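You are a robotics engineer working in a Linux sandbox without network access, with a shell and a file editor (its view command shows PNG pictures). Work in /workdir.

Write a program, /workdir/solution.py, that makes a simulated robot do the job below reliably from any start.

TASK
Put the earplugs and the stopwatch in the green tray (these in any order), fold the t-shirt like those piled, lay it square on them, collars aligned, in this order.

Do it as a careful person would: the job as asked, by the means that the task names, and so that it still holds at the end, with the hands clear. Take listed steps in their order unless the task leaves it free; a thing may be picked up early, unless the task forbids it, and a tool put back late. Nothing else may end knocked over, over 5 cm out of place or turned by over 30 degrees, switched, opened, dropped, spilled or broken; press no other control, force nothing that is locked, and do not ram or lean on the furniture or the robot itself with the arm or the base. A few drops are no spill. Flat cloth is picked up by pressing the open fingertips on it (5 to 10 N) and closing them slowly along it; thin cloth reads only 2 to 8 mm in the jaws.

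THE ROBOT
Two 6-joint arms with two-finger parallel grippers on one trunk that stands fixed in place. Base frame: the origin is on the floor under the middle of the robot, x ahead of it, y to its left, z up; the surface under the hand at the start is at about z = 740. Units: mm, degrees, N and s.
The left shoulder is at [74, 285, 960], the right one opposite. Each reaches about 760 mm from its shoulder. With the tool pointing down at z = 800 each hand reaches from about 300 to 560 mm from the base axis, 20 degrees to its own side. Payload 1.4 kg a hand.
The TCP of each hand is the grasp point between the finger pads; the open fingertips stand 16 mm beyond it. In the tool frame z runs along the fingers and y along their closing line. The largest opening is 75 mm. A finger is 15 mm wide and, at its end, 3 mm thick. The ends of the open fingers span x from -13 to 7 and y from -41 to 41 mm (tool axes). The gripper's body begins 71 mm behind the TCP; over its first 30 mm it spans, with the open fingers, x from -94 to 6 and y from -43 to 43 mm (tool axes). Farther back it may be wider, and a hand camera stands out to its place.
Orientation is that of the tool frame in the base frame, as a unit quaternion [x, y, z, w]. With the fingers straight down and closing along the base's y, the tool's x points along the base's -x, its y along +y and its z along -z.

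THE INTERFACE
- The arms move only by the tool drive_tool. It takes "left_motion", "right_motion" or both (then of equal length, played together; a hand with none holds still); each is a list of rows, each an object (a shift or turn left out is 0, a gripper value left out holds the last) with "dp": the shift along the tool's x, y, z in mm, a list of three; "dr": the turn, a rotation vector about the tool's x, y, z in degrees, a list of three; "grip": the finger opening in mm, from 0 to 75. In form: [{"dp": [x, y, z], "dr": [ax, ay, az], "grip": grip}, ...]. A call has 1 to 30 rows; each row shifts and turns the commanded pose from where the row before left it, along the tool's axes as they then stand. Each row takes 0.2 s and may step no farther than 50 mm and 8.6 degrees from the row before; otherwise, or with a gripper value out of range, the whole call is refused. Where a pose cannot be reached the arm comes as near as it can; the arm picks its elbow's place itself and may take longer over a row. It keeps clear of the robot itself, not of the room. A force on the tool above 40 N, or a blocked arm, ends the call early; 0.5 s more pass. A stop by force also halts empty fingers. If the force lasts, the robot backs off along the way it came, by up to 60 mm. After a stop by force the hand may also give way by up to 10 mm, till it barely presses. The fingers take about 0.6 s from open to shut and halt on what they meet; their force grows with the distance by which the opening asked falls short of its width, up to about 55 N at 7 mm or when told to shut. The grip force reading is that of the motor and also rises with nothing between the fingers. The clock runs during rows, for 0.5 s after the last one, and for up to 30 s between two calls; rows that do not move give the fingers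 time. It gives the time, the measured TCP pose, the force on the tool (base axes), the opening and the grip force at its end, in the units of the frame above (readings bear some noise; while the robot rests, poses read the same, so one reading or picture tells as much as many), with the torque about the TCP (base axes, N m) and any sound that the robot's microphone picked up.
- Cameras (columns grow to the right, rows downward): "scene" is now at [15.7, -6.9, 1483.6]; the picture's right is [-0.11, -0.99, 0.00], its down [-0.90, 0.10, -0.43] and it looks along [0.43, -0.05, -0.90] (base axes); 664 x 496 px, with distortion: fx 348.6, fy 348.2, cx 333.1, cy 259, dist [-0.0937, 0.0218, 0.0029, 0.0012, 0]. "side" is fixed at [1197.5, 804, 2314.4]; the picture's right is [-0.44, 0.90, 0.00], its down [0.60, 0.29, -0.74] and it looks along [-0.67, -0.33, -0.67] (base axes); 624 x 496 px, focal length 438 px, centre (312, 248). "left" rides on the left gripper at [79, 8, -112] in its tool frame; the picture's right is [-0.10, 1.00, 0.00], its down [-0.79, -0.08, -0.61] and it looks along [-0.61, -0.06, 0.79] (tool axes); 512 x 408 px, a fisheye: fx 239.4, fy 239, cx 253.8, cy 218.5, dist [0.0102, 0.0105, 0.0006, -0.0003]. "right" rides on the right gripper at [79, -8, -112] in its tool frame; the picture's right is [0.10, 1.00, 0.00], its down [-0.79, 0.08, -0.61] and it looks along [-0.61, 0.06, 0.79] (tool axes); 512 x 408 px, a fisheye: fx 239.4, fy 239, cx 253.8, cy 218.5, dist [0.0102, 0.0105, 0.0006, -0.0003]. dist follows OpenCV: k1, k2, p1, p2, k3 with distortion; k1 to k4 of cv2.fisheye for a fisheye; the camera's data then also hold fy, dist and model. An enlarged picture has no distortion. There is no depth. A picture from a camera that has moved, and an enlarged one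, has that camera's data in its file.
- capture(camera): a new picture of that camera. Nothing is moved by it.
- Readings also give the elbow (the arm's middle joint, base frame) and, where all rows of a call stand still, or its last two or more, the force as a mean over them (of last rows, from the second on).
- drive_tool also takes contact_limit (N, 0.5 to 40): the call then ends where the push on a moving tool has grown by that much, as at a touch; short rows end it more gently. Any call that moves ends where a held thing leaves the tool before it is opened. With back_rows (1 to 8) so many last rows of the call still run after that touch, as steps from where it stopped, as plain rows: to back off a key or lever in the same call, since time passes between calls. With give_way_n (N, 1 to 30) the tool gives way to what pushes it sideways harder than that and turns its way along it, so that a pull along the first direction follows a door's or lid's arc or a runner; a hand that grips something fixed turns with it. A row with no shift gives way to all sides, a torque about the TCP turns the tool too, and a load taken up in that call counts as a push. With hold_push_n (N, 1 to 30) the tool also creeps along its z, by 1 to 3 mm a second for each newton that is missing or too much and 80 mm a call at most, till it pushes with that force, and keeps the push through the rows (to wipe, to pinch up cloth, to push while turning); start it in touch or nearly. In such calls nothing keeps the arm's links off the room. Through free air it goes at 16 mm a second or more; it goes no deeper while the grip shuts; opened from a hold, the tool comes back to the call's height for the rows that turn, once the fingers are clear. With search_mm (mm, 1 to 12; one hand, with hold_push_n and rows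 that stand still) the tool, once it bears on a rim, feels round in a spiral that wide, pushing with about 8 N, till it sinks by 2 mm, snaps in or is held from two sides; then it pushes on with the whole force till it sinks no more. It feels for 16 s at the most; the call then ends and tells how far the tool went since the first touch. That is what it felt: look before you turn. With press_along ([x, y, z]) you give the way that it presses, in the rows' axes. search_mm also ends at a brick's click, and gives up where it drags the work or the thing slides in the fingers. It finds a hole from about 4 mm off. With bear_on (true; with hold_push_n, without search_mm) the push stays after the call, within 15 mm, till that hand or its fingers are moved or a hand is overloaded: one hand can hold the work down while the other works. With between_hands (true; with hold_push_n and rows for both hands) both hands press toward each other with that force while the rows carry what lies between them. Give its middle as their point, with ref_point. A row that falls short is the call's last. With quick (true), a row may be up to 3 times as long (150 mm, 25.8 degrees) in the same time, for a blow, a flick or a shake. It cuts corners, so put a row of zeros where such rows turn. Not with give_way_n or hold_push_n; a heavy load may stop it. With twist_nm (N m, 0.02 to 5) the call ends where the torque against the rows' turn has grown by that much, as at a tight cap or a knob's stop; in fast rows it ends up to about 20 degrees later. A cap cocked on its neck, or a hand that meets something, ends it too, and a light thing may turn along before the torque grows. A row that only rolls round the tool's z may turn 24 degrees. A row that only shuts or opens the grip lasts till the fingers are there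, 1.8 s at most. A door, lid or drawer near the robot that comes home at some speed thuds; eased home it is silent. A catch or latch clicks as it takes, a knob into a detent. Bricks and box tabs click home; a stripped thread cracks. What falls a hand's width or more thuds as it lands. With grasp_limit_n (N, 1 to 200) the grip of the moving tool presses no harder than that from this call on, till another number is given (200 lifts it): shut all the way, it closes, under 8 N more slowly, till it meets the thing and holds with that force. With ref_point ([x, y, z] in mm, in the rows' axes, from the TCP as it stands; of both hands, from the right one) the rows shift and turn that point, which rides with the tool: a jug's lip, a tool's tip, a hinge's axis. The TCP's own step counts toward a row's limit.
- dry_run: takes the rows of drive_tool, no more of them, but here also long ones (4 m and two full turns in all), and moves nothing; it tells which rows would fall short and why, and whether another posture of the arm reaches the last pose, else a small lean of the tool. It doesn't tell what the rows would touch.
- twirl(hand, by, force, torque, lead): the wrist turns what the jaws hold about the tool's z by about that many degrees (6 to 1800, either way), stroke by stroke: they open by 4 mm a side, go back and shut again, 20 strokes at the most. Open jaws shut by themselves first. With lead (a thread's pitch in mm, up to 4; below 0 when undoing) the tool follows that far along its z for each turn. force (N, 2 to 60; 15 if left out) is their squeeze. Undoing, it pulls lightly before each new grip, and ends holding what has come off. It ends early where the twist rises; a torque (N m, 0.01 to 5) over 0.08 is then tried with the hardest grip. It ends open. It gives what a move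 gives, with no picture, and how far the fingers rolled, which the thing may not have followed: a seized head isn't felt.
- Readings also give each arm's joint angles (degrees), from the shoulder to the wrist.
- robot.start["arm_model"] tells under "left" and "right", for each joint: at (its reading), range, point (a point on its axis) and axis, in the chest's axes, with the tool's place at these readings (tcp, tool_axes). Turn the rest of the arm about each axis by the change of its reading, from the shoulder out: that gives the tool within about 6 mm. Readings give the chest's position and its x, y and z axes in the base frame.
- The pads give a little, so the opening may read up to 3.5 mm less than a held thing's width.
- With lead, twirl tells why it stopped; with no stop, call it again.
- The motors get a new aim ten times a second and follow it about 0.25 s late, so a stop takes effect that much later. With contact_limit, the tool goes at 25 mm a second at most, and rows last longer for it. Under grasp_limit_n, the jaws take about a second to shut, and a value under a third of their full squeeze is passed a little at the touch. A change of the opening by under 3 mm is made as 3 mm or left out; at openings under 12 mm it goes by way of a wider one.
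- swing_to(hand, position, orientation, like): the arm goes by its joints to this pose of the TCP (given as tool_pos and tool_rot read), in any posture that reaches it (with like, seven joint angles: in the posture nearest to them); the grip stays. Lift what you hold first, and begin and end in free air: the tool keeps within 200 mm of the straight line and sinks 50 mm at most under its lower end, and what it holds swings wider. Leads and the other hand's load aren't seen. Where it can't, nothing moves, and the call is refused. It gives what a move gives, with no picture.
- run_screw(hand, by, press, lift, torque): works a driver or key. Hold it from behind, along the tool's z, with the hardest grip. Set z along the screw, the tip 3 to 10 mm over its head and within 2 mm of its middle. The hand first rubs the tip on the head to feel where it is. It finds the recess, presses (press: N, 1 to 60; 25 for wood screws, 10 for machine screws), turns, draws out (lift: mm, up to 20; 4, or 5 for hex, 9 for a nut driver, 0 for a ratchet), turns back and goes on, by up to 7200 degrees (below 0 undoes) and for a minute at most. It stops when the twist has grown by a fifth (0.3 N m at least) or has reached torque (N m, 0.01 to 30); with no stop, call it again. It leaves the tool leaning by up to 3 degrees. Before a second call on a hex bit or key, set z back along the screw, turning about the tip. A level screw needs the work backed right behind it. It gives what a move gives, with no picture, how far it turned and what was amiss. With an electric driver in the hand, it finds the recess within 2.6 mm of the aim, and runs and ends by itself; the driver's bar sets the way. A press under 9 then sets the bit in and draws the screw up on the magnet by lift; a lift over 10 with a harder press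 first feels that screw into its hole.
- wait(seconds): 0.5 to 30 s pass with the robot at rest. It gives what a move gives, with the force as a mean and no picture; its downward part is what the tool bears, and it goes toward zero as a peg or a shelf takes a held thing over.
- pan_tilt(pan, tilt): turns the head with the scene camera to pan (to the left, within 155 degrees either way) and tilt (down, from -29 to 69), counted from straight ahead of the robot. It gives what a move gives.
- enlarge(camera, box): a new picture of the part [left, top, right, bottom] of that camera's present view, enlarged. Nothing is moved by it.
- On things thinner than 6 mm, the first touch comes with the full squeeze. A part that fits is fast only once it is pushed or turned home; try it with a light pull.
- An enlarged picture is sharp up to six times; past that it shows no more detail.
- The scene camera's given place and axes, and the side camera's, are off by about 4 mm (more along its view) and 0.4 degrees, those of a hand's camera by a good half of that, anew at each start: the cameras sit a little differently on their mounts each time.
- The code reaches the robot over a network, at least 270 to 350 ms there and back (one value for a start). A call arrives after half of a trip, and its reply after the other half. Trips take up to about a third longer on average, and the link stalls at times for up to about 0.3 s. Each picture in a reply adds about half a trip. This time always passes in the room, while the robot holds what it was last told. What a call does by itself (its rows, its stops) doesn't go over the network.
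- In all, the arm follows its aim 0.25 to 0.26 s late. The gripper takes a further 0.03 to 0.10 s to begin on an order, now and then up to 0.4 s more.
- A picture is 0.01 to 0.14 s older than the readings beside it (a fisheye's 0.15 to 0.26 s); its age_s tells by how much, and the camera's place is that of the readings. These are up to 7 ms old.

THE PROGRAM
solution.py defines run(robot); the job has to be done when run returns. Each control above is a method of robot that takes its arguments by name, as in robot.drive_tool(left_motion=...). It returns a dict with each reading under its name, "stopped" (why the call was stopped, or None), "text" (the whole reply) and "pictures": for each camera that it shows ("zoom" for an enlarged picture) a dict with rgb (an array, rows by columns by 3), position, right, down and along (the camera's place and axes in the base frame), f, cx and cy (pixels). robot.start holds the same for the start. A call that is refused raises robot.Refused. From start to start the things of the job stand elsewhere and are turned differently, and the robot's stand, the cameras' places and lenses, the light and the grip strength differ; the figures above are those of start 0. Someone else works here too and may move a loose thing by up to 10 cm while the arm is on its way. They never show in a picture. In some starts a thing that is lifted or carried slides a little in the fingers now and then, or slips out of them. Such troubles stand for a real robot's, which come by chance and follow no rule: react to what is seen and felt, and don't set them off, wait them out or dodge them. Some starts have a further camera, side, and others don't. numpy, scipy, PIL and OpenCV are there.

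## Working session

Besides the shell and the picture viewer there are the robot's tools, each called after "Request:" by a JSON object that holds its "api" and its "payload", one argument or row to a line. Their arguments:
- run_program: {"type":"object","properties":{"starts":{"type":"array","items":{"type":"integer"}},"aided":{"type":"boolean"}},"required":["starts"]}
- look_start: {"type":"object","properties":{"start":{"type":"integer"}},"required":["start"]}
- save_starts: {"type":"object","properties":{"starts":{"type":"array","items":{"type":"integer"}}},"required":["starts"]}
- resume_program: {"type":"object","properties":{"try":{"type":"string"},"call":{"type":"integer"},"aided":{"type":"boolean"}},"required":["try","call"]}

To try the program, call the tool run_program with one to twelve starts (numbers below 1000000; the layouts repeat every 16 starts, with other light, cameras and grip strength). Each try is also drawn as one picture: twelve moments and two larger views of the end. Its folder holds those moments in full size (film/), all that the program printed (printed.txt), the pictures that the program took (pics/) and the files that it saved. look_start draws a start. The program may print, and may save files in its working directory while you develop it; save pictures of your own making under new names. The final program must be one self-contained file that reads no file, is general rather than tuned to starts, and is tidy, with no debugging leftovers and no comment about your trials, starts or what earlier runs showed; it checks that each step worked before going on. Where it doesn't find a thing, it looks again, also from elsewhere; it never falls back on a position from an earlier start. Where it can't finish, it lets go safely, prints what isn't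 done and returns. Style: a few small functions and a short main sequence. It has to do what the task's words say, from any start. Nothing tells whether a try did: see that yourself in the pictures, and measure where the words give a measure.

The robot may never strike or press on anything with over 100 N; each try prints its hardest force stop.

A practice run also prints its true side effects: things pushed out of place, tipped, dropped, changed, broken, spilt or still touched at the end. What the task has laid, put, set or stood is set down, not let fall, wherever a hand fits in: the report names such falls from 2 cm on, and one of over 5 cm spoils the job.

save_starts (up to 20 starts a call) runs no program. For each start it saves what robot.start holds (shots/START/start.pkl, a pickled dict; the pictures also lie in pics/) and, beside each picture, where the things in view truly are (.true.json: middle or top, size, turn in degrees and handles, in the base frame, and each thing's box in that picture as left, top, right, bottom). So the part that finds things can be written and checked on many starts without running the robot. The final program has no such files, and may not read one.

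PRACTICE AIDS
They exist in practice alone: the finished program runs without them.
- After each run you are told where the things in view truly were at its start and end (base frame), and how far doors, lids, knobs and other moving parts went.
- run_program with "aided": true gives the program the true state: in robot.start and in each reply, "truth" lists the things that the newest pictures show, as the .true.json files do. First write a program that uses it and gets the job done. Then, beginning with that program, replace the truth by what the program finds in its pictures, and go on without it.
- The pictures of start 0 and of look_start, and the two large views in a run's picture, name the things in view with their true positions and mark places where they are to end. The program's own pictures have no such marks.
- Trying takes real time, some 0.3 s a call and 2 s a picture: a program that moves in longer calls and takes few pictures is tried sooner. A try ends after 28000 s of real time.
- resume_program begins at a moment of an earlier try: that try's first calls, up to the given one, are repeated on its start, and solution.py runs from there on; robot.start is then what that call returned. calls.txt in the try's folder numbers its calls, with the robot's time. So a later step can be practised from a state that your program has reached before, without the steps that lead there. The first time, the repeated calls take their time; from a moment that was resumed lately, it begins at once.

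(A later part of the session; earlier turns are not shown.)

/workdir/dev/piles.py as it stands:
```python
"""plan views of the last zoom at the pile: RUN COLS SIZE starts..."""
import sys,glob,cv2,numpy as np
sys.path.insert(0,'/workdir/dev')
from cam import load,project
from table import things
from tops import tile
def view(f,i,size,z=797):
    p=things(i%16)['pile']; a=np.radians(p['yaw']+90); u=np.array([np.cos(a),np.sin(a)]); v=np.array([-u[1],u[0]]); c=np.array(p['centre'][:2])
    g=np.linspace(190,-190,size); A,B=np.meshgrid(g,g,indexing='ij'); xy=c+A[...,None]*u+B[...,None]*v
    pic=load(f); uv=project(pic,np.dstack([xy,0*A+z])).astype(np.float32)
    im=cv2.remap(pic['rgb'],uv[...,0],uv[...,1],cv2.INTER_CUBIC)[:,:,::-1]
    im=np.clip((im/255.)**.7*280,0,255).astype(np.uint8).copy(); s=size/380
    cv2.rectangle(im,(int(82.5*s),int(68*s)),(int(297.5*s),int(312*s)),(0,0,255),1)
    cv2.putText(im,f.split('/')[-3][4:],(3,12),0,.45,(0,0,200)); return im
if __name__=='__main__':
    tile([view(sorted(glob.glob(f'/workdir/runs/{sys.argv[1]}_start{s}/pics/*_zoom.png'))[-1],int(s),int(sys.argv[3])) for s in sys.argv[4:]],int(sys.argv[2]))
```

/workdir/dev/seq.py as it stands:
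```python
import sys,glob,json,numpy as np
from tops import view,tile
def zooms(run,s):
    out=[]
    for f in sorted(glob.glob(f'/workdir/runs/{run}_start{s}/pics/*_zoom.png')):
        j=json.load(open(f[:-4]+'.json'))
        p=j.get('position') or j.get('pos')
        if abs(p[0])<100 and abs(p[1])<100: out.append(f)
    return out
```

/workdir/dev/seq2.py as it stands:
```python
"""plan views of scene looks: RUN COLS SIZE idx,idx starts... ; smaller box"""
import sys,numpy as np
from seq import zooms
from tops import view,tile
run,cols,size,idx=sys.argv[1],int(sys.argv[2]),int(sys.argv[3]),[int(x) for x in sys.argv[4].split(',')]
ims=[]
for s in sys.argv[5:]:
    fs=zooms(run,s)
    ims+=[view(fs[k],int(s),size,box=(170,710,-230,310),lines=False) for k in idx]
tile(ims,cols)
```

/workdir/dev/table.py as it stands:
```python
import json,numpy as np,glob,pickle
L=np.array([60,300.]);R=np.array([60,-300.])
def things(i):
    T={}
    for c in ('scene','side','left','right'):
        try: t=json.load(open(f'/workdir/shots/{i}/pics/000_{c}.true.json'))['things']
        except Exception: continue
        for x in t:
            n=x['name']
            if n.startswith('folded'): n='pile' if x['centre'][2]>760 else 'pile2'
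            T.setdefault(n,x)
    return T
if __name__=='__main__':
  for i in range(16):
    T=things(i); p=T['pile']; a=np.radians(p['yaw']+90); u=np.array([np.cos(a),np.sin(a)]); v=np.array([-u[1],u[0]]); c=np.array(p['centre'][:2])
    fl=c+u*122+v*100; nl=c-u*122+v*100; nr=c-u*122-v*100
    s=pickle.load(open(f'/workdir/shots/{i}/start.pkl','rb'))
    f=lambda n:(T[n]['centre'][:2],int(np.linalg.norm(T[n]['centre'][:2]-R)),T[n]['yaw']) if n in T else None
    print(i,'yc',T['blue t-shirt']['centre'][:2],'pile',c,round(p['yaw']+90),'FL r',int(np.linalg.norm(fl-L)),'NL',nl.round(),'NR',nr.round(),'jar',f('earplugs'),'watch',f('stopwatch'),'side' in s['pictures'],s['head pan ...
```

Request:
{"api": "run_program", "payload": {
  "starts": [0,4,9,2,7,3,13,12,6,5,15,11],
  "aided": true
}}

```text
start 0: the program ran to its end; ended at 168 s after 68 calls; force stops 0; side effects: none; picture: runs/018_start0/film.png
truly, at the start (base frame, mm): earplugs middle [576.0, -532.0, 762.0], turned -110.0 degrees; odds tray top [505.0, 320.0, 744.0], turned 0.0 degrees; stopwatch middle [500.0, -392.0, 750.0], turned 13.0 degrees; blue t-shirt middle [444.0, -70.0, 742.0], its own corners (two of the hem, then the upper outer ends) [[191.0, -261.0, 742.0], [178.0, 103.0, 742.0], [561.0, 209.0, 743.0], [580.0, -340.0, 743.0]], the middle of its top edge [668.0, -62.0, 742.0], 100% lying open; folded blue t-shirt middle [303.0, -453.0, 771.0], turned -89.0 degrees; folded blue t-shirt middle [312.0, -460.0, 750.0], turned -91.0 degrees; green tray middle [505.0, 320.0, 757.0], turned 0.0 degrees
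truly, at the end (base frame, mm): earplugs middle [576.0, -532.0, 762.0], turned -110.0 degrees; odds tray top [505.0, 320.0, 744.0], turned 0.0 degrees; stopwatch middle [500.0, -392.0, 750.0], turned 13.0 degrees; blue t-shirt middle [306.0, -439.0, 796.0], its own corners (two of the hem, then the upper outer ends) [[405.0, -344.0, 787.0], [420.0, -486.0, 790.0], [336.0, -404.0, 793.0], [322.0, -448.0, 786.0]], the middle of its top edge [417.0, -422.0, 790.0], 26% lying open; folded blue t-shirt middle [304.0, -441.0, 771.0], turned -81.0 degrees; folded blue t-shirt middle [318.0, -443.0, 750.0], turned -85.0 degrees; green tray middle [505.0, 320.0, 757.0], turned 0.0 degrees; plug-on coil middle [162.0, -1010.0, 753.0], turned -90.0 degrees
pose=0 taut=4 from=52 iron=30
gap 2.8 
line 100 7 gap 3.0 
line 102 -2 strip 198 0.3 2.1 top 680 gap 3.0 3.2 hem 313 206 -20 y-95 l61 t-88 y97 l62 t91 slid 5 y-107 l46 t-100 y109 l46 t102 
packet 423 -98 0 232 216 0.97 REG 0.16 gap 4.4 
packet 348 -96 -24 226 219 0.91 span 220 REG 0.49 gap 9.2 10.6 z 233 230 206 over y34 l82 t-109 8.5 | y-0 l15 t34 9.7 |

start 4: the program ran to its end; ended at 167 s after 67 calls; force stops 0; side effects: none; picture: runs/018_start4/film.png
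truly, at the start (base frame, mm): earplugs middle [573.0, -492.0, 762.0], turned 88.0 degrees; odds tray top [505.0, 370.0, 744.0], turned 0.0 degrees; stopwatch middle [549.0, -407.0, 750.0], turned 6.0 degrees; blue t-shirt middle [444.0, -20.0, 742.0], its own corners (two of the hem, then the upper outer ends) [[191.0, -211.0, 742.0], [178.0, 153.0, 742.0], [561.0, 259.0, 743.0], [580.0, -290.0, 743.0]], the middle of its top edge [668.0, -12.0, 742.0], 100% lying open; folded blue t-shirt middle [306.0, -377.0, 771.0], turned -85.0 degrees; folded blue t-shirt middle [320.0, -381.0, 750.0], turned -87.0 degrees
truly, at the end (base frame, mm): earplugs middle [573.0, -492.0, 762.0], turned 88.0 degrees; odds tray top [505.0, 370.0, 744.0], turned 0.0 degrees; stopwatch middle [549.0, -407.0, 750.0], turned 6.0 degrees; blue t-shirt middle [304.0, -376.0, 795.0], its own corners (two of the hem, then the upper outer ends) [[399.0, -286.0, 788.0], [405.0, -455.0, 792.0], [344.0, -338.0, 795.0], [353.0, -376.0, 786.0]], the middle of its top edge [425.0, -365.0, 780.0], 29% lying open; folded blue t-shirt middle [306.0, -376.0, 771.0], turned -84.0 degrees; folded blue t-shirt middle [320.0, -378.0, 750.0], turned -87.0 degrees; green tray middle [505.0, 370.0, 757.0], turned 0.0 degrees; plug-on coil middle [162.0, -960.0, 753.0], turned -90.0 degrees; plug-on coil middle [162.0, -1015.0, 753.0], turned -82.0 degrees
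pose=1 taut=4 from=64 iron=30
gap 3.7 
line 102 16 gap 4.1 
line 95 8 strip 201 -0.1 3.1 top 685 gap 2.6 3.7 hem 286 218 -10 y-92 l59 t-40 y95 l59 t43 slid 7 y-103 l49 t-54 y108 l42 t62 
packet 381 -39 0 238 230 0.94 REG 0.55 gap 3.6 
packet 348 -35 -9 233 225 0.91 span 228 gap 9.7 9.4 z 229 231 204 over y-5 l52 t-103 9.2 | y3 l14 t49 9.2 | end l y3 l49 t-54 -12 0 -3 9.2 |

start 9: the program ran to its end; ended at 166 s after 67 calls; force stops 0; side effects: none; picture: runs/018_start9/film.png
truly, at the start (base frame, mm): earplugs middle [708.0, -242.0, 762.0], turned -101.0 degrees; odds tray top [505.0, 470.0, 744.0], turned 0.0 degrees; stopwatch middle [533.0, -452.0, 750.0], turned 119.0 degrees; blue t-shirt middle [444.0, 80.0, 742.0], its own corners (two of the hem, then the upper outer ends) [[191.0, -111.0, 742.0], [178.0, 253.0, 742.0], [561.0, 359.0, 743.0], [580.0, -190.0, 743.0]], the middle of its top edge [668.0, 88.0, 742.0], 100% lying open; folded blue t-shirt middle [307.0, -261.0, 771.0], turned -84.0 degrees; folded blue t-shirt middle [321.0, -264.0, 750.0], turned -87.0 degrees; plug-on coil middle [162.0, -860.0, 753.0], turned -90.0 degrees
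truly, at the end (base frame, mm): earplugs middle [708.0, -242.0, 762.0], turned -101.0 degrees; odds tray top [505.0, 470.0, 744.0], turned 0.0 degrees; stopwatch middle [533.0, -452.0, 750.0], turned 119.0 degrees; blue t-shirt middle [304.0, -254.0, 796.0], its own corners (two of the hem, then the upper outer ends) [[394.0, -187.0, 788.0], [405.0, -318.0, 788.0], [337.0, -210.0, 805.0], [322.0, -243.0, 790.0]], the middle of its top edge [418.0, -237.0, 783.0], 26% lying open; plug-on coil middle [162.0, -860.0, 753.0], turned -90.0 degrees; green tray middle [505.0, 470.0, 757.0], turned 0.0 degrees; plug-on coil middle [162.0, -915.0, 753.0], turned -82.0 degrees; folded blue t-shirt middle [307.0, -261.0, 771.0], turned -84.0 degrees; folded blue t-shirt middle [321.0, -264.0, 750.0], turned -87.0 degrees; plug-on coil middle [162.0, -973.0, 753.0], turned -96.0 degrees
pose=2 taut=4 from=52 iron=30
gap 4.2 
line 95 7 gap 3.1 end r y20 l43 t32 -2 -4 4 1.9 | 
line 91 9 strip 188 0.6 2.7 top 679 REG 0.49 gap 3.8 2.9 hem 296 200 -5 y-111 l55 t-69 y115 l55 t72 slid 7 y-127 l44 t-79 y133 l44 t83 
packet 386 65 10 234 212 0.94 REG 0.58 gap 6.3 
packet 319 104 4 231 208 0.88 span 211 REG 0.6 gap 8.6 8.4 z 224 238 215 over y6 l35 t-67 8.2 | y5 l15 t41 7.8 |

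start 2: the program ran to its end; ended at 180 s after 73 calls; force stops 0; side effects: none; picture: runs/018_start2/film.png
truly, at the start (base frame, mm): earplugs middle [679.0, -493.0, 762.0], turned -138.0 degrees; odds tray top [505.0, 320.0, 744.0], turned 0.0 degrees; stopwatch middle [545.0, -482.0, 750.0], turned -63.0 degrees; blue t-shirt middle [444.0, -70.0, 742.0], its own corners (two of the hem, then the upper outer ends) [[191.0, -261.0, 742.0], [178.0, 103.0, 742.0], [561.0, 209.0, 743.0], [580.0, -340.0, 743.0]], the middle of its top edge [668.0, -62.0, 742.0], 100% lying open; folded blue t-shirt middle [316.0, -426.0, 771.0], turned -98.0 degrees; folded blue t-shirt middle [325.0, -442.0, 750.0], turned -101.0 degrees
truly, at the end (base frame, mm): earplugs middle [679.0, -493.0, 762.0], turned -138.0 degrees; odds tray top [505.0, 320.0, 744.0], turned 0.0 degrees; stopwatch middle [545.0, -482.0, 750.0], turned -63.0 degrees; blue t-shirt middle [317.0, -417.0, 797.0], its own corners (two of the hem, then the upper outer ends) [[423.0, -357.0, 788.0], [408.0, -513.0, 788.0], [346.0, -381.0, 810.0], [331.0, -422.0, 786.0]], the middle of its top edge [431.0, -425.0, 789.0], 25% lying open; folded blue t-shirt middle [317.0, -424.0, 771.0], turned -98.0 degrees; folded blue t-shirt middle [325.0, -440.0, 750.0], turned -100.0 degrees; green tray middle [505.0, 320.0, 757.0], turned 0.0 degrees
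pose=0 taut=9 from=64 iron=30
gap 2.7 
line 103 2 gap 4.1 
line 91 3 strip 189 -0.1 1.2 top 680 gap 0.0 2.7 gap 2.0 2.7 hem 303 197 -20 y-96 l62 t-89 y97 l62 t91 slid 7 y-108 l46 t-101 y111 l41 t103 end l y-108 l46 t-101 -3 1 -2 1.4 | 
packet 404 -96 0 235 210 0.97 REG 0.45 gap 4.1 
packet 309 -134 -35 233 210 0.91 span 212 gap 8.2 7.5 z 235 229 214 over y-26 l55 t-93 7.5 | y-10 l15 t46 7.5 |

start 7: the program ran to its end; ended at 188 s after 77 calls; force stops 0; side effects: none; picture: runs/018_start7/film.png
truly, at the start (base frame, mm): earplugs middle [561.0, -399.0, 762.0], turned 136.0 degrees; odds tray top [505.0, 370.0, 744.0], turned 0.0 degrees; stopwatch middle [697.0, -322.0, 750.0], turned 90.0 degrees; blue t-shirt middle [444.0, -20.0, 742.0], its own corners (two of the hem, then the upper outer ends) [[191.0, -211.0, 742.0], [178.0, 153.0, 742.0], [561.0, 259.0, 743.0], [580.0, -290.0, 743.0]], the middle of its top edge [668.0, -12.0, 742.0], 100% lying open; folded blue t-shirt middle [303.0, -379.0, 771.0], turned -80.0 degrees; folded blue t-shirt middle [316.0, -377.0, 750.0], turned -82.0 degrees
truly, at the end (base frame, mm): earplugs middle [561.0, -399.0, 762.0], turned 136.0 degrees; odds tray top [505.0, 370.0, 744.0], turned 0.0 degrees; stopwatch middle [697.0, -322.0, 750.0], turned 90.0 degrees; blue t-shirt middle [299.0, -367.0, 795.0], its own corners (two of the hem, then the upper outer ends) [[405.0, -328.0, 794.0], [406.0, -441.0, 791.0], [335.0, -320.0, 808.0], [301.0, -370.0, 787.0]], the middle of its top edge [411.0, -342.0, 792.0], 26% lying open; folded blue t-shirt middle [303.0, -377.0, 771.0], turned -79.0 degrees; folded blue t-shirt middle [317.0, -376.0, 750.0], turned -82.0 degrees; green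 tray middle [505.0, 370.0, 757.0], turned 0.0 degrees; plug-on coil middle [162.0, -960.0, 753.0], turned -90.0 degrees
pose=1 taut=9 from=52 iron=30
gap 4.1 
line 101 2 gap 4.4 
line 95 64 gap 1.9 end r y1 l4 t140 -2 -1 1 1.9 | 
strip 193 -0.0 2.0 top 687 gap 2.2 2.2 hem 287 200 9 y-92 l59 t-41 y94 l59 t43 slid 3 y-102 l50 t-56 y105 l49 t59 
packet 396 -20 1 238 215 0.94 REG 0.47 gap 6.3 
packet 319 -42 -25 226 216 0.9 span 218 REG 0.58 gap 7.4 8.5 z 209 230 209 over y4 l55 t-108 6.7 | y8 l14 t46 8.5 |

start 3: the program ran to its end; ended at 164 s after 67 calls; force stops 0; side effects: none; picture: runs/018_start3/film.png
truly, at the start (base frame, mm): earplugs middle [624.0, -451.0, 762.0], turned -145.0 degrees; odds tray top [505.0, 470.0, 744.0], turned 0.0 degrees; stopwatch middle [536.0, -267.0, 750.0], turned 127.0 degrees; blue t-shirt middle [444.0, 80.0, 742.0], its own corners (two of the hem, then the upper outer ends) [[191.0, -111.0, 742.0], [178.0, 253.0, 742.0], [561.0, 359.0, 743.0], [580.0, -190.0, 743.0]], the middle of its top edge [668.0, 88.0, 742.0], 100% lying open; folded blue t-shirt middle [308.0, -247.0, 771.0], turned -92.0 degrees; folded blue t-shirt middle [317.0, -258.0, 750.0], turned -95.0 degrees; plug-on coil middle [162.0, -860.0, 753.0], turned -90.0 degrees
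truly, at the end (base frame, mm): earplugs middle [624.0, -451.0, 762.0], turned -145.0 degrees; odds tray top [505.0, 470.0, 744.0], turned 0.0 degrees; stopwatch middle [536.0, -267.0, 750.0], turned 127.0 degrees; blue t-shirt middle [309.0, -242.0, 795.0], its own corners (two of the hem, then the upper outer ends) [[425.0, -171.0, 787.0], [408.0, -339.0, 787.0], [358.0, -225.0, 791.0], [318.0, -245.0, 786.0]], the middle of its top edge [417.0, -242.0, 788.0], 27% lying open; green tray middle [505.0, 470.0, 757.0], turned 0.0 degrees; plug-on coil middle [162.0, -860.0, 753.0], turned -90.0 degrees; plug-on coil middle [162.0, -915.0, 753.0], turned -82.0 degrees; plug-on coil middle [162.0, -973.0, 753.0], turned -96.0 degrees; folded blue t-shirt middle [308.0, -246.0, 771.0], turned -91.0 degrees; folded blue t-shirt middle [317.0, -256.0, 750.0], turned -94.0 degrees
pose=2 taut=9 from=64 iron=30
gap 3.9 
line 102 -1 gap 3.5 
line 87 4 strip 187 1.4 2.7 top 676 REG None gap 2.7 3.1 hem 298 193 -9 y-112 l55 t-69 y116 l54 t73 slid 12 y-127 l45 t-78 y133 l44 t83 
packet 389 63 -2 229 221 0.95 REG 0.59 gap 6.2 
packet 343 76 -12 217 214 0.93 span 218 REG 0.39 gap 8.6 8.2 z 204 200 196 over y-3 l35 t-75 8.2 | y-2 l16 t47 8.2 |

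start 13: the program ran to its end; ended at 170 s after 68 calls; force stops 0; side effects: none; picture: runs/018_start13/film.png
truly, at the start (base frame, mm): earplugs middle [772.0, -371.0, 762.0], turned 26.0 degrees; odds tray top [505.0, 320.0, 744.0], turned 0.0 degrees; stopwatch middle [550.0, -468.0, 750.0], turned -4.0 degrees; blue t-shirt middle [444.0, -70.0, 742.0], its own corners (two of the hem, then the upper outer ends) [[191.0, -261.0, 742.0], [178.0, 103.0, 742.0], [561.0, 209.0, 743.0], [580.0, -340.0, 743.0]], the middle of its top edge [668.0, -62.0, 742.0], 100% lying open; folded blue t-shirt middle [327.0, -453.0, 771.0], turned -91.0 degrees; folded blue t-shirt middle [336.0, -462.0, 750.0], turned -94.0 degrees; green tray middle [505.0, 320.0, 757.0], turned 0.0 degrees
truly, at the end (base frame, mm): earplugs middle [772.0, -371.0, 762.0], turned 26.0 degrees; odds tray top [505.0, 320.0, 744.0], turned 0.0 degrees; stopwatch middle [550.0, -468.0, 750.0], turned -4.0 degrees; blue t-shirt middle [329.0, -435.0, 796.0], its own corners (two of the hem, then the upper outer ends) [[431.0, -364.0, 788.0], [432.0, -509.0, 787.0], [357.0, -400.0, 803.0], [350.0, -432.0, 786.0]], the middle of its top edge [442.0, -432.0, 789.0], 27% lying open; folded blue t-shirt middle [329.0, -446.0, 771.0], turned -89.0 degrees; folded blue t-shirt middle [338.0, -455.0, 750.0], turned -92.0 degrees; green tray middle [505.0, 320.0, 757.0], turned 0.0 degrees; plug-on coil middle [162.0, -1010.0, 753.0], turned -90.0 degrees
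pose=0 taut=4 from=52 iron=45
gap 2.8 
line 106 -1 gap 4.0 
line 91 9 strip 197 1.5 3.2 top 672 gap 2.4 3.6 hem 317 206 -20 y-94 l61 t-87 y98 l61 t92 slid 3 y-106 l46 t-98 y109 l46 t101 
packet 418 -89 3 235 216 0.95 REG 0.44 gap 4.8 
packet 324 -112 -25 232 213 0.91 span 216 gap 8.0 9.6 z 232 244 219 over y-14 l72 t-100 7.6 | y-4 l15 t36 9.2 |

start 12: the program ran to its end; ended at 167 s after 68 calls; force stops 0; side effects: none; picture: runs/018_start12/film.png
truly, at the start (base frame, mm): earplugs middle [708.0, -354.0, 762.0], turned -62.0 degrees; odds tray top [505.0, 370.0, 744.0], turned 0.0 degrees; stopwatch middle [534.0, -364.0, 750.0], turned -90.0 degrees; blue t-shirt middle [444.0, -20.0, 742.0], its own corners (two of the hem, then the upper outer ends) [[191.0, -211.0, 742.0], [178.0, 153.0, 742.0], [561.0, 259.0, 743.0], [580.0, -290.0, 743.0]], the middle of its top edge [668.0, -12.0, 742.0], 100% lying open; folded blue t-shirt middle [297.0, -413.0, 771.0], turned -94.0 degrees; folded blue t-shirt middle [306.0, -425.0, 750.0], turned -96.0 degrees; green tray middle [505.0, 370.0, 757.0], turned 0.0 degrees
truly, at the end (base frame, mm): earplugs middle [708.0, -354.0, 762.0], turned -62.0 degrees; odds tray top [505.0, 370.0, 744.0], turned 0.0 degrees; stopwatch middle [534.0, -364.0, 750.0], turned -90.0 degrees; blue t-shirt middle [295.0, -407.0, 795.0], its own corners (two of the hem, then the upper outer ends) [[396.0, -329.0, 788.0], [389.0, -491.0, 783.0], [342.0, -382.0, 794.0], [335.0, -433.0, 786.0]], the middle of its top edge [413.0, -417.0, 783.0], 28% lying open; folded blue t-shirt middle [298.0, -410.0, 771.0], turned -92.0 degrees; folded blue t-shirt middle [307.0, -421.0, 750.0], turned -95.0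 degrees; green tray middle [505.0, 370.0, 757.0], turned 0.0 degrees; plug-on coil middle [162.0, -960.0, 753.0], turned -90.0 degrees
pose=1 taut=4 from=64 iron=45
gap 4.1 
line 109 4 gap 3.7 
line 93 -2 strip 194 -0.2 0.7 top 679 gap 3.0 3.7 hem 282 201 -1 y-93 l59 t-41 y94 l59 t42 slid 5 y-103 l51 t-55 y105 l47 t56 
packet 382 -8 2 231 219 0.93 REG 0.42 gap 4.1 
packet 343 9 -13 222 218 0.9 span 218 gap 8.9 8.1 z 210 214 193 over y-14 l55 t-101 7.8 | y-5 l16 t50 7.8 |

start 6: the program ran to its end; ended at 167 s after 67 calls; force stops 0; side effects: none; picture: runs/018_start6/film.png
truly, at the start (base frame, mm): earplugs middle [702.0, -249.0, 762.0], turned -159.0 degrees; odds tray top [505.0, 470.0, 744.0], turned 0.0 degrees; stopwatch middle [543.0, -313.0, 750.0], turned -127.0 degrees; blue t-shirt middle [444.0, 80.0, 742.0], its own corners (two of the hem, then the upper outer ends) [[191.0, -111.0, 742.0], [178.0, 253.0, 742.0], [561.0, 359.0, 743.0], [580.0, -190.0, 743.0]], the middle of its top edge [668.0, 88.0, 742.0], 100% lying open; folded blue t-shirt middle [312.0, -266.0, 771.0], turned -88.0 degrees; folded blue t-shirt middle [322.0, -273.0, 750.0], turned -90.0 degrees
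truly, at the end (base frame, mm): earplugs middle [702.0, -249.0, 762.0], turned -159.0 degrees; odds tray top [505.0, 470.0, 744.0], turned 0.0 degrees; stopwatch middle [543.0, -313.0, 750.0], turned -127.0 degrees; blue t-shirt middle [317.0, -269.0, 795.0], its own corners (two of the hem, then the upper outer ends) [[407.0, -188.0, 787.0], [420.0, -351.0, 788.0], [353.0, -223.0, 803.0], [321.0, -255.0, 791.0]], the middle of its top edge [431.0, -260.0, 789.0], 27% lying open; plug-on coil middle [162.0, -860.0, 753.0], turned -90.0 degrees; green tray middle [505.0, 470.0, 757.0], turned 0.0 degrees; plug-on coil middle [162.0, -915.0, 753.0], turned -82.0 degrees; plug-on coil middle [162.0, -973.0, 753.0], turned -96.0 degrees; folded blue t-shirt middle [313.0, -265.0, 771.0], turned -87.0 degrees; folded blue t-shirt middle [323.0, -271.0, 750.0], turned -90.0 degrees
pose=2 taut=4 from=52 iron=45
gap 3.0 
line 101 5 gap 4.2 
line 85 7 strip 191 1.1 2.3 top 687 SHORT right [661.  12. 742.] 3.1
SHORT right [661.  12. 742.] 3.1
gap 3.0 3.4 hem 264 198 1 y-110 l54 t-68 y115 l54 t72 slid -1 y-120 l41 t-88 y134 l44 t91 
packet 376 73 -1 229 215 0.97 gap 4.6 
packet 337 93 -12 225 218 0.92 span 220 gap 8.4 8.4 z 219 233 202 over y2 l35 t-71 8.0 | y1 l16 t56 8.0 |

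start 5: the program ran to its end; ended at 209 s after 88 calls; force stops 0; side effects: none; picture: runs/018_start5/film.png
truly, at the start (base frame, mm): earplugs middle [577.0, -360.0, 762.0], turned -34.0 degrees; odds tray top [555.0, 370.0, 744.0], turned 0.0 degrees; stopwatch middle [571.0, -466.0, 750.0], turned -107.0 degrees; blue t-shirt middle [494.0, -20.0, 742.0], its own corners (two of the hem, then the upper outer ends) [[241.0, -211.0, 742.0], [228.0, 153.0, 742.0], [611.0, 259.0, 743.0], [630.0, -290.0, 743.0]], the middle of its top edge [718.0, -12.0, 742.0], 100% lying open; folded blue t-shirt middle [360.0, -378.0, 771.0], turned -95.0 degrees; folded blue t-shirt middle [369.0, -391.0, 750.0], turned -98.0 degrees
truly, at the end (base frame, mm): earplugs middle [577.0, -360.0, 762.0], turned -34.0 degrees; odds tray top [555.0, 370.0, 744.0], turned 0.0 degrees; stopwatch middle [571.0, -466.0, 750.0], turned -107.0 degrees; blue t-shirt middle [351.0, -365.0, 796.0], its own corners (two of the hem, then the upper outer ends) [[446.0, -332.0, 786.0], [454.0, -432.0, 788.0], [370.0, -337.0, 803.0], [360.0, -344.0, 788.0]], the middle of its top edge [458.0, -374.0, 789.0], 27% lying open; folded blue t-shirt middle [360.0, -377.0, 771.0], turned -95.0 degrees; folded blue t-shirt middle [369.0, -390.0, 750.0], turned -97.0 degrees; plug-on coil middle [212.0, -960.0, 753.0], turned -90.0 degrees; green tray middle [555.0, 370.0, 757.0], turned 0.0 degrees; plug-on coil middle [212.0, -1015.0, 753.0], turned -82.0 degrees
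pose=0 taut=9 from=64 iron=45
gap 2.7 2.7 
gap 3.1 
line 104 26 gap 4.4 
gap 3.6 
line 96 11 strip 197 3.7 1.8 top 684 gap 3.6 1.7 hem 323 200 -16 y-94 l61 t-88 y99 l62 t93 slid 6 y-106 l46 t-98 y112 l40 t102 end r y112 l40 t102 -4 -2 -2 1.7 | 
packet 430 -57 4 234 228 0.97 REG 0.5 gap 6.9 
packet 318 -101 -29 228 224 0.89 span 225 REG 0.54 gap 10.5 9.2 z 216 200 194 over y-8 l42 t-74 9.9 | y-6 l15 t48 8.8 |

start 15: the program ran to its end; ended at 188 s after 77 calls; force stops 0; side effects: none; picture: runs/018_start15/film.png
truly, at the start (base frame, mm): earplugs middle [689.0, -348.0, 762.0], turned 107.0 degrees; odds tray top [505.0, 470.0, 744.0], turned 0.0 degrees; stopwatch middle [464.0, -489.0, 750.0], turned 71.0 degrees; blue t-shirt middle [444.0, 80.0, 742.0], its own corners (two of the hem, then the upper outer ends) [[191.0, -111.0, 742.0], [178.0, 253.0, 742.0], [561.0, 359.0, 743.0], [580.0, -190.0, 743.0]], the middle of its top edge [668.0, 88.0, 742.0], 100% lying open; folded blue t-shirt middle [335.0, -284.0, 771.0], turned -107.0 degrees; folded blue t-shirt middle [341.0, -295.0, 750.0], turned -110.0 degrees; plug-on coil middle [162.0, -860.0, 753.0], turned -90.0 degrees; plug-on coil middle [162.0, -915.0, 753.0], turned -82.0 degrees
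truly, at the end (base frame, mm): earplugs middle [689.0, -348.0, 762.0], turned 107.0 degrees; odds tray top [505.0, 470.0, 744.0], turned 0.0 degrees; stopwatch middle [464.0, -489.0, 750.0], turned 71.0 degrees; blue t-shirt middle [325.0, -286.0, 798.0], its own corners (two of the hem, then the upper outer ends) [[426.0, -295.0, 789.0], [400.0, -389.0, 787.0], [363.0, -238.0, 810.0], [318.0, -269.0, 800.0]], the middle of its top edge [434.0, -313.0, 784.0], 25% lying open; plug-on coil middle [162.0, -860.0, 753.0], turned -90.0 degrees; green tray middle [505.0, 470.0, 757.0], turned 0.0 degrees; plug-on coil middle [162.0, -915.0, 753.0], turned -82.0 degrees; folded blue t-shirt middle [335.0, -284.0, 771.0], turned -107.0 degrees; folded blue t-shirt middle [342.0, -295.0, 750.0], turned -110.0 degrees; plug-on coil middle [162.0, -973.0, 753.0], turned -96.0 degrees
pose=1 taut=9 from=52 iron=45
gap 4.1 
line 102 1 gap 3.9 
line 70 65 gap 2.8 
strip 185 -0.3 0.7 top 679 REG 0.09 gap 3.2 4.1 hem 281 188 2 y-92 l59 t-41 y94 l59 t41 slid 4 y-108 l43 t-71 y103 l49 t57 
packet 383 94 0 231 208 0.95 REG 0.59 gap 4.1 
packet 336 129 2 224 209 0.92 span 211 REG 0.14 gap 6.7 9.0 z 187 223 201 over y-17 l35 t-90 6.0 | y-16 l16 t29 8.7 |

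start 11: the program ran to its end; ended at 200 s after 78 calls; force stops 0; side effects: none; picture: runs/018_start11/film.png
truly, at the start (base frame, mm): earplugs middle [555.0, -331.0, 762.0], turned -1.0 degrees; odds tray top [555.0, 470.0, 744.0], turned 0.0 degrees; stopwatch middle [561.0, -462.0, 750.0], turned 17.0 degrees; blue t-shirt middle [494.0, 80.0, 742.0], its own corners (two of the hem, then the upper outer ends) [[241.0, -111.0, 742.0], [228.0, 253.0, 742.0], [611.0, 359.0, 743.0], [630.0, -190.0, 743.0]], the middle of its top edge [718.0, 88.0, 742.0], 100% lying open; folded blue t-shirt middle [347.0, -315.0, 771.0], turned -96.0 degrees; folded blue t-shirt middle [356.0, -328.0, 750.0], turned -98.0 degrees; plug-on coil middle [212.0, -860.0, 753.0], turned -90.0 degrees
truly, at the end (base frame, mm): earplugs middle [555.0, -331.0, 762.0], turned -1.0 degrees; odds tray top [555.0, 470.0, 744.0], turned 0.0 degrees; stopwatch middle [561.0, -462.0, 750.0], turned 17.0 degrees; blue t-shirt middle [338.0, -317.0, 795.0], its own corners (two of the hem, then the upper outer ends) [[451.0, -247.0, 788.0], [447.0, -404.0, 789.0], [364.0, -264.0, 813.0], [314.0, -298.0, 796.0]], the middle of its top edge [447.0, -318.0, 787.0], 27% lying open; plug-on coil middle [212.0, -860.0, 753.0], turned -90.0 degrees; plug-on coil middle [212.0, -915.0, 753.0], turned -82.0 degrees; green tray middle [555.0, 470.0, 757.0], turned 0.0 degrees; folded blue t-shirt middle [348.0, -312.0, 771.0], turned -95.0 degrees; folded blue t-shirt middle [357.0, -325.0, 750.0], turned -97.0 degrees; plug-on coil middle [212.0, -973.0, 753.0], turned -96.0 degrees
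pose=2 taut=9 from=64 iron=45
gap 3.9 3.4 
gap 3.9 
line 99 4 gap 3.9 
line 85 13 strip 187 1.7 4.3 top 690 SHORT right [664.   6. 742.] 3.3
SHORT right [664.   6. 742.] 3.3
STOP close stopped in row 9 (right hand): the arm was blocked; the commanded pose is now the measured one []
gap 3.1 3.6 hem 304 202 -2 y-110 l54 t-68 y116 l53 t74 slid 4 y-126 l44 t-77 y134 l43 t85 end l y-126 l44 t-77 -12 1 -5 2.8 | 
packet 410 61 1 237 218 0.95 gap 5.6 
packet 374 84 -4 232 224 0.92 span 226 gap 8.1 8.7 z 222 223 199 over y-5 l35 t-80 7.6 | y-6 l15 t49 8.4 |
```

```bash
cd /workdir/dev; python piles.py 018 4 400 0 4 9 2 7 3 13 12 6 5 15 11; cp /workdir/view/a.png /workdir/view/p.png; python seq2.py 018 6 320 -3,-2 0 4 9 2 7 3 13 12 6 5 15 11
```

```text
(no output)
```

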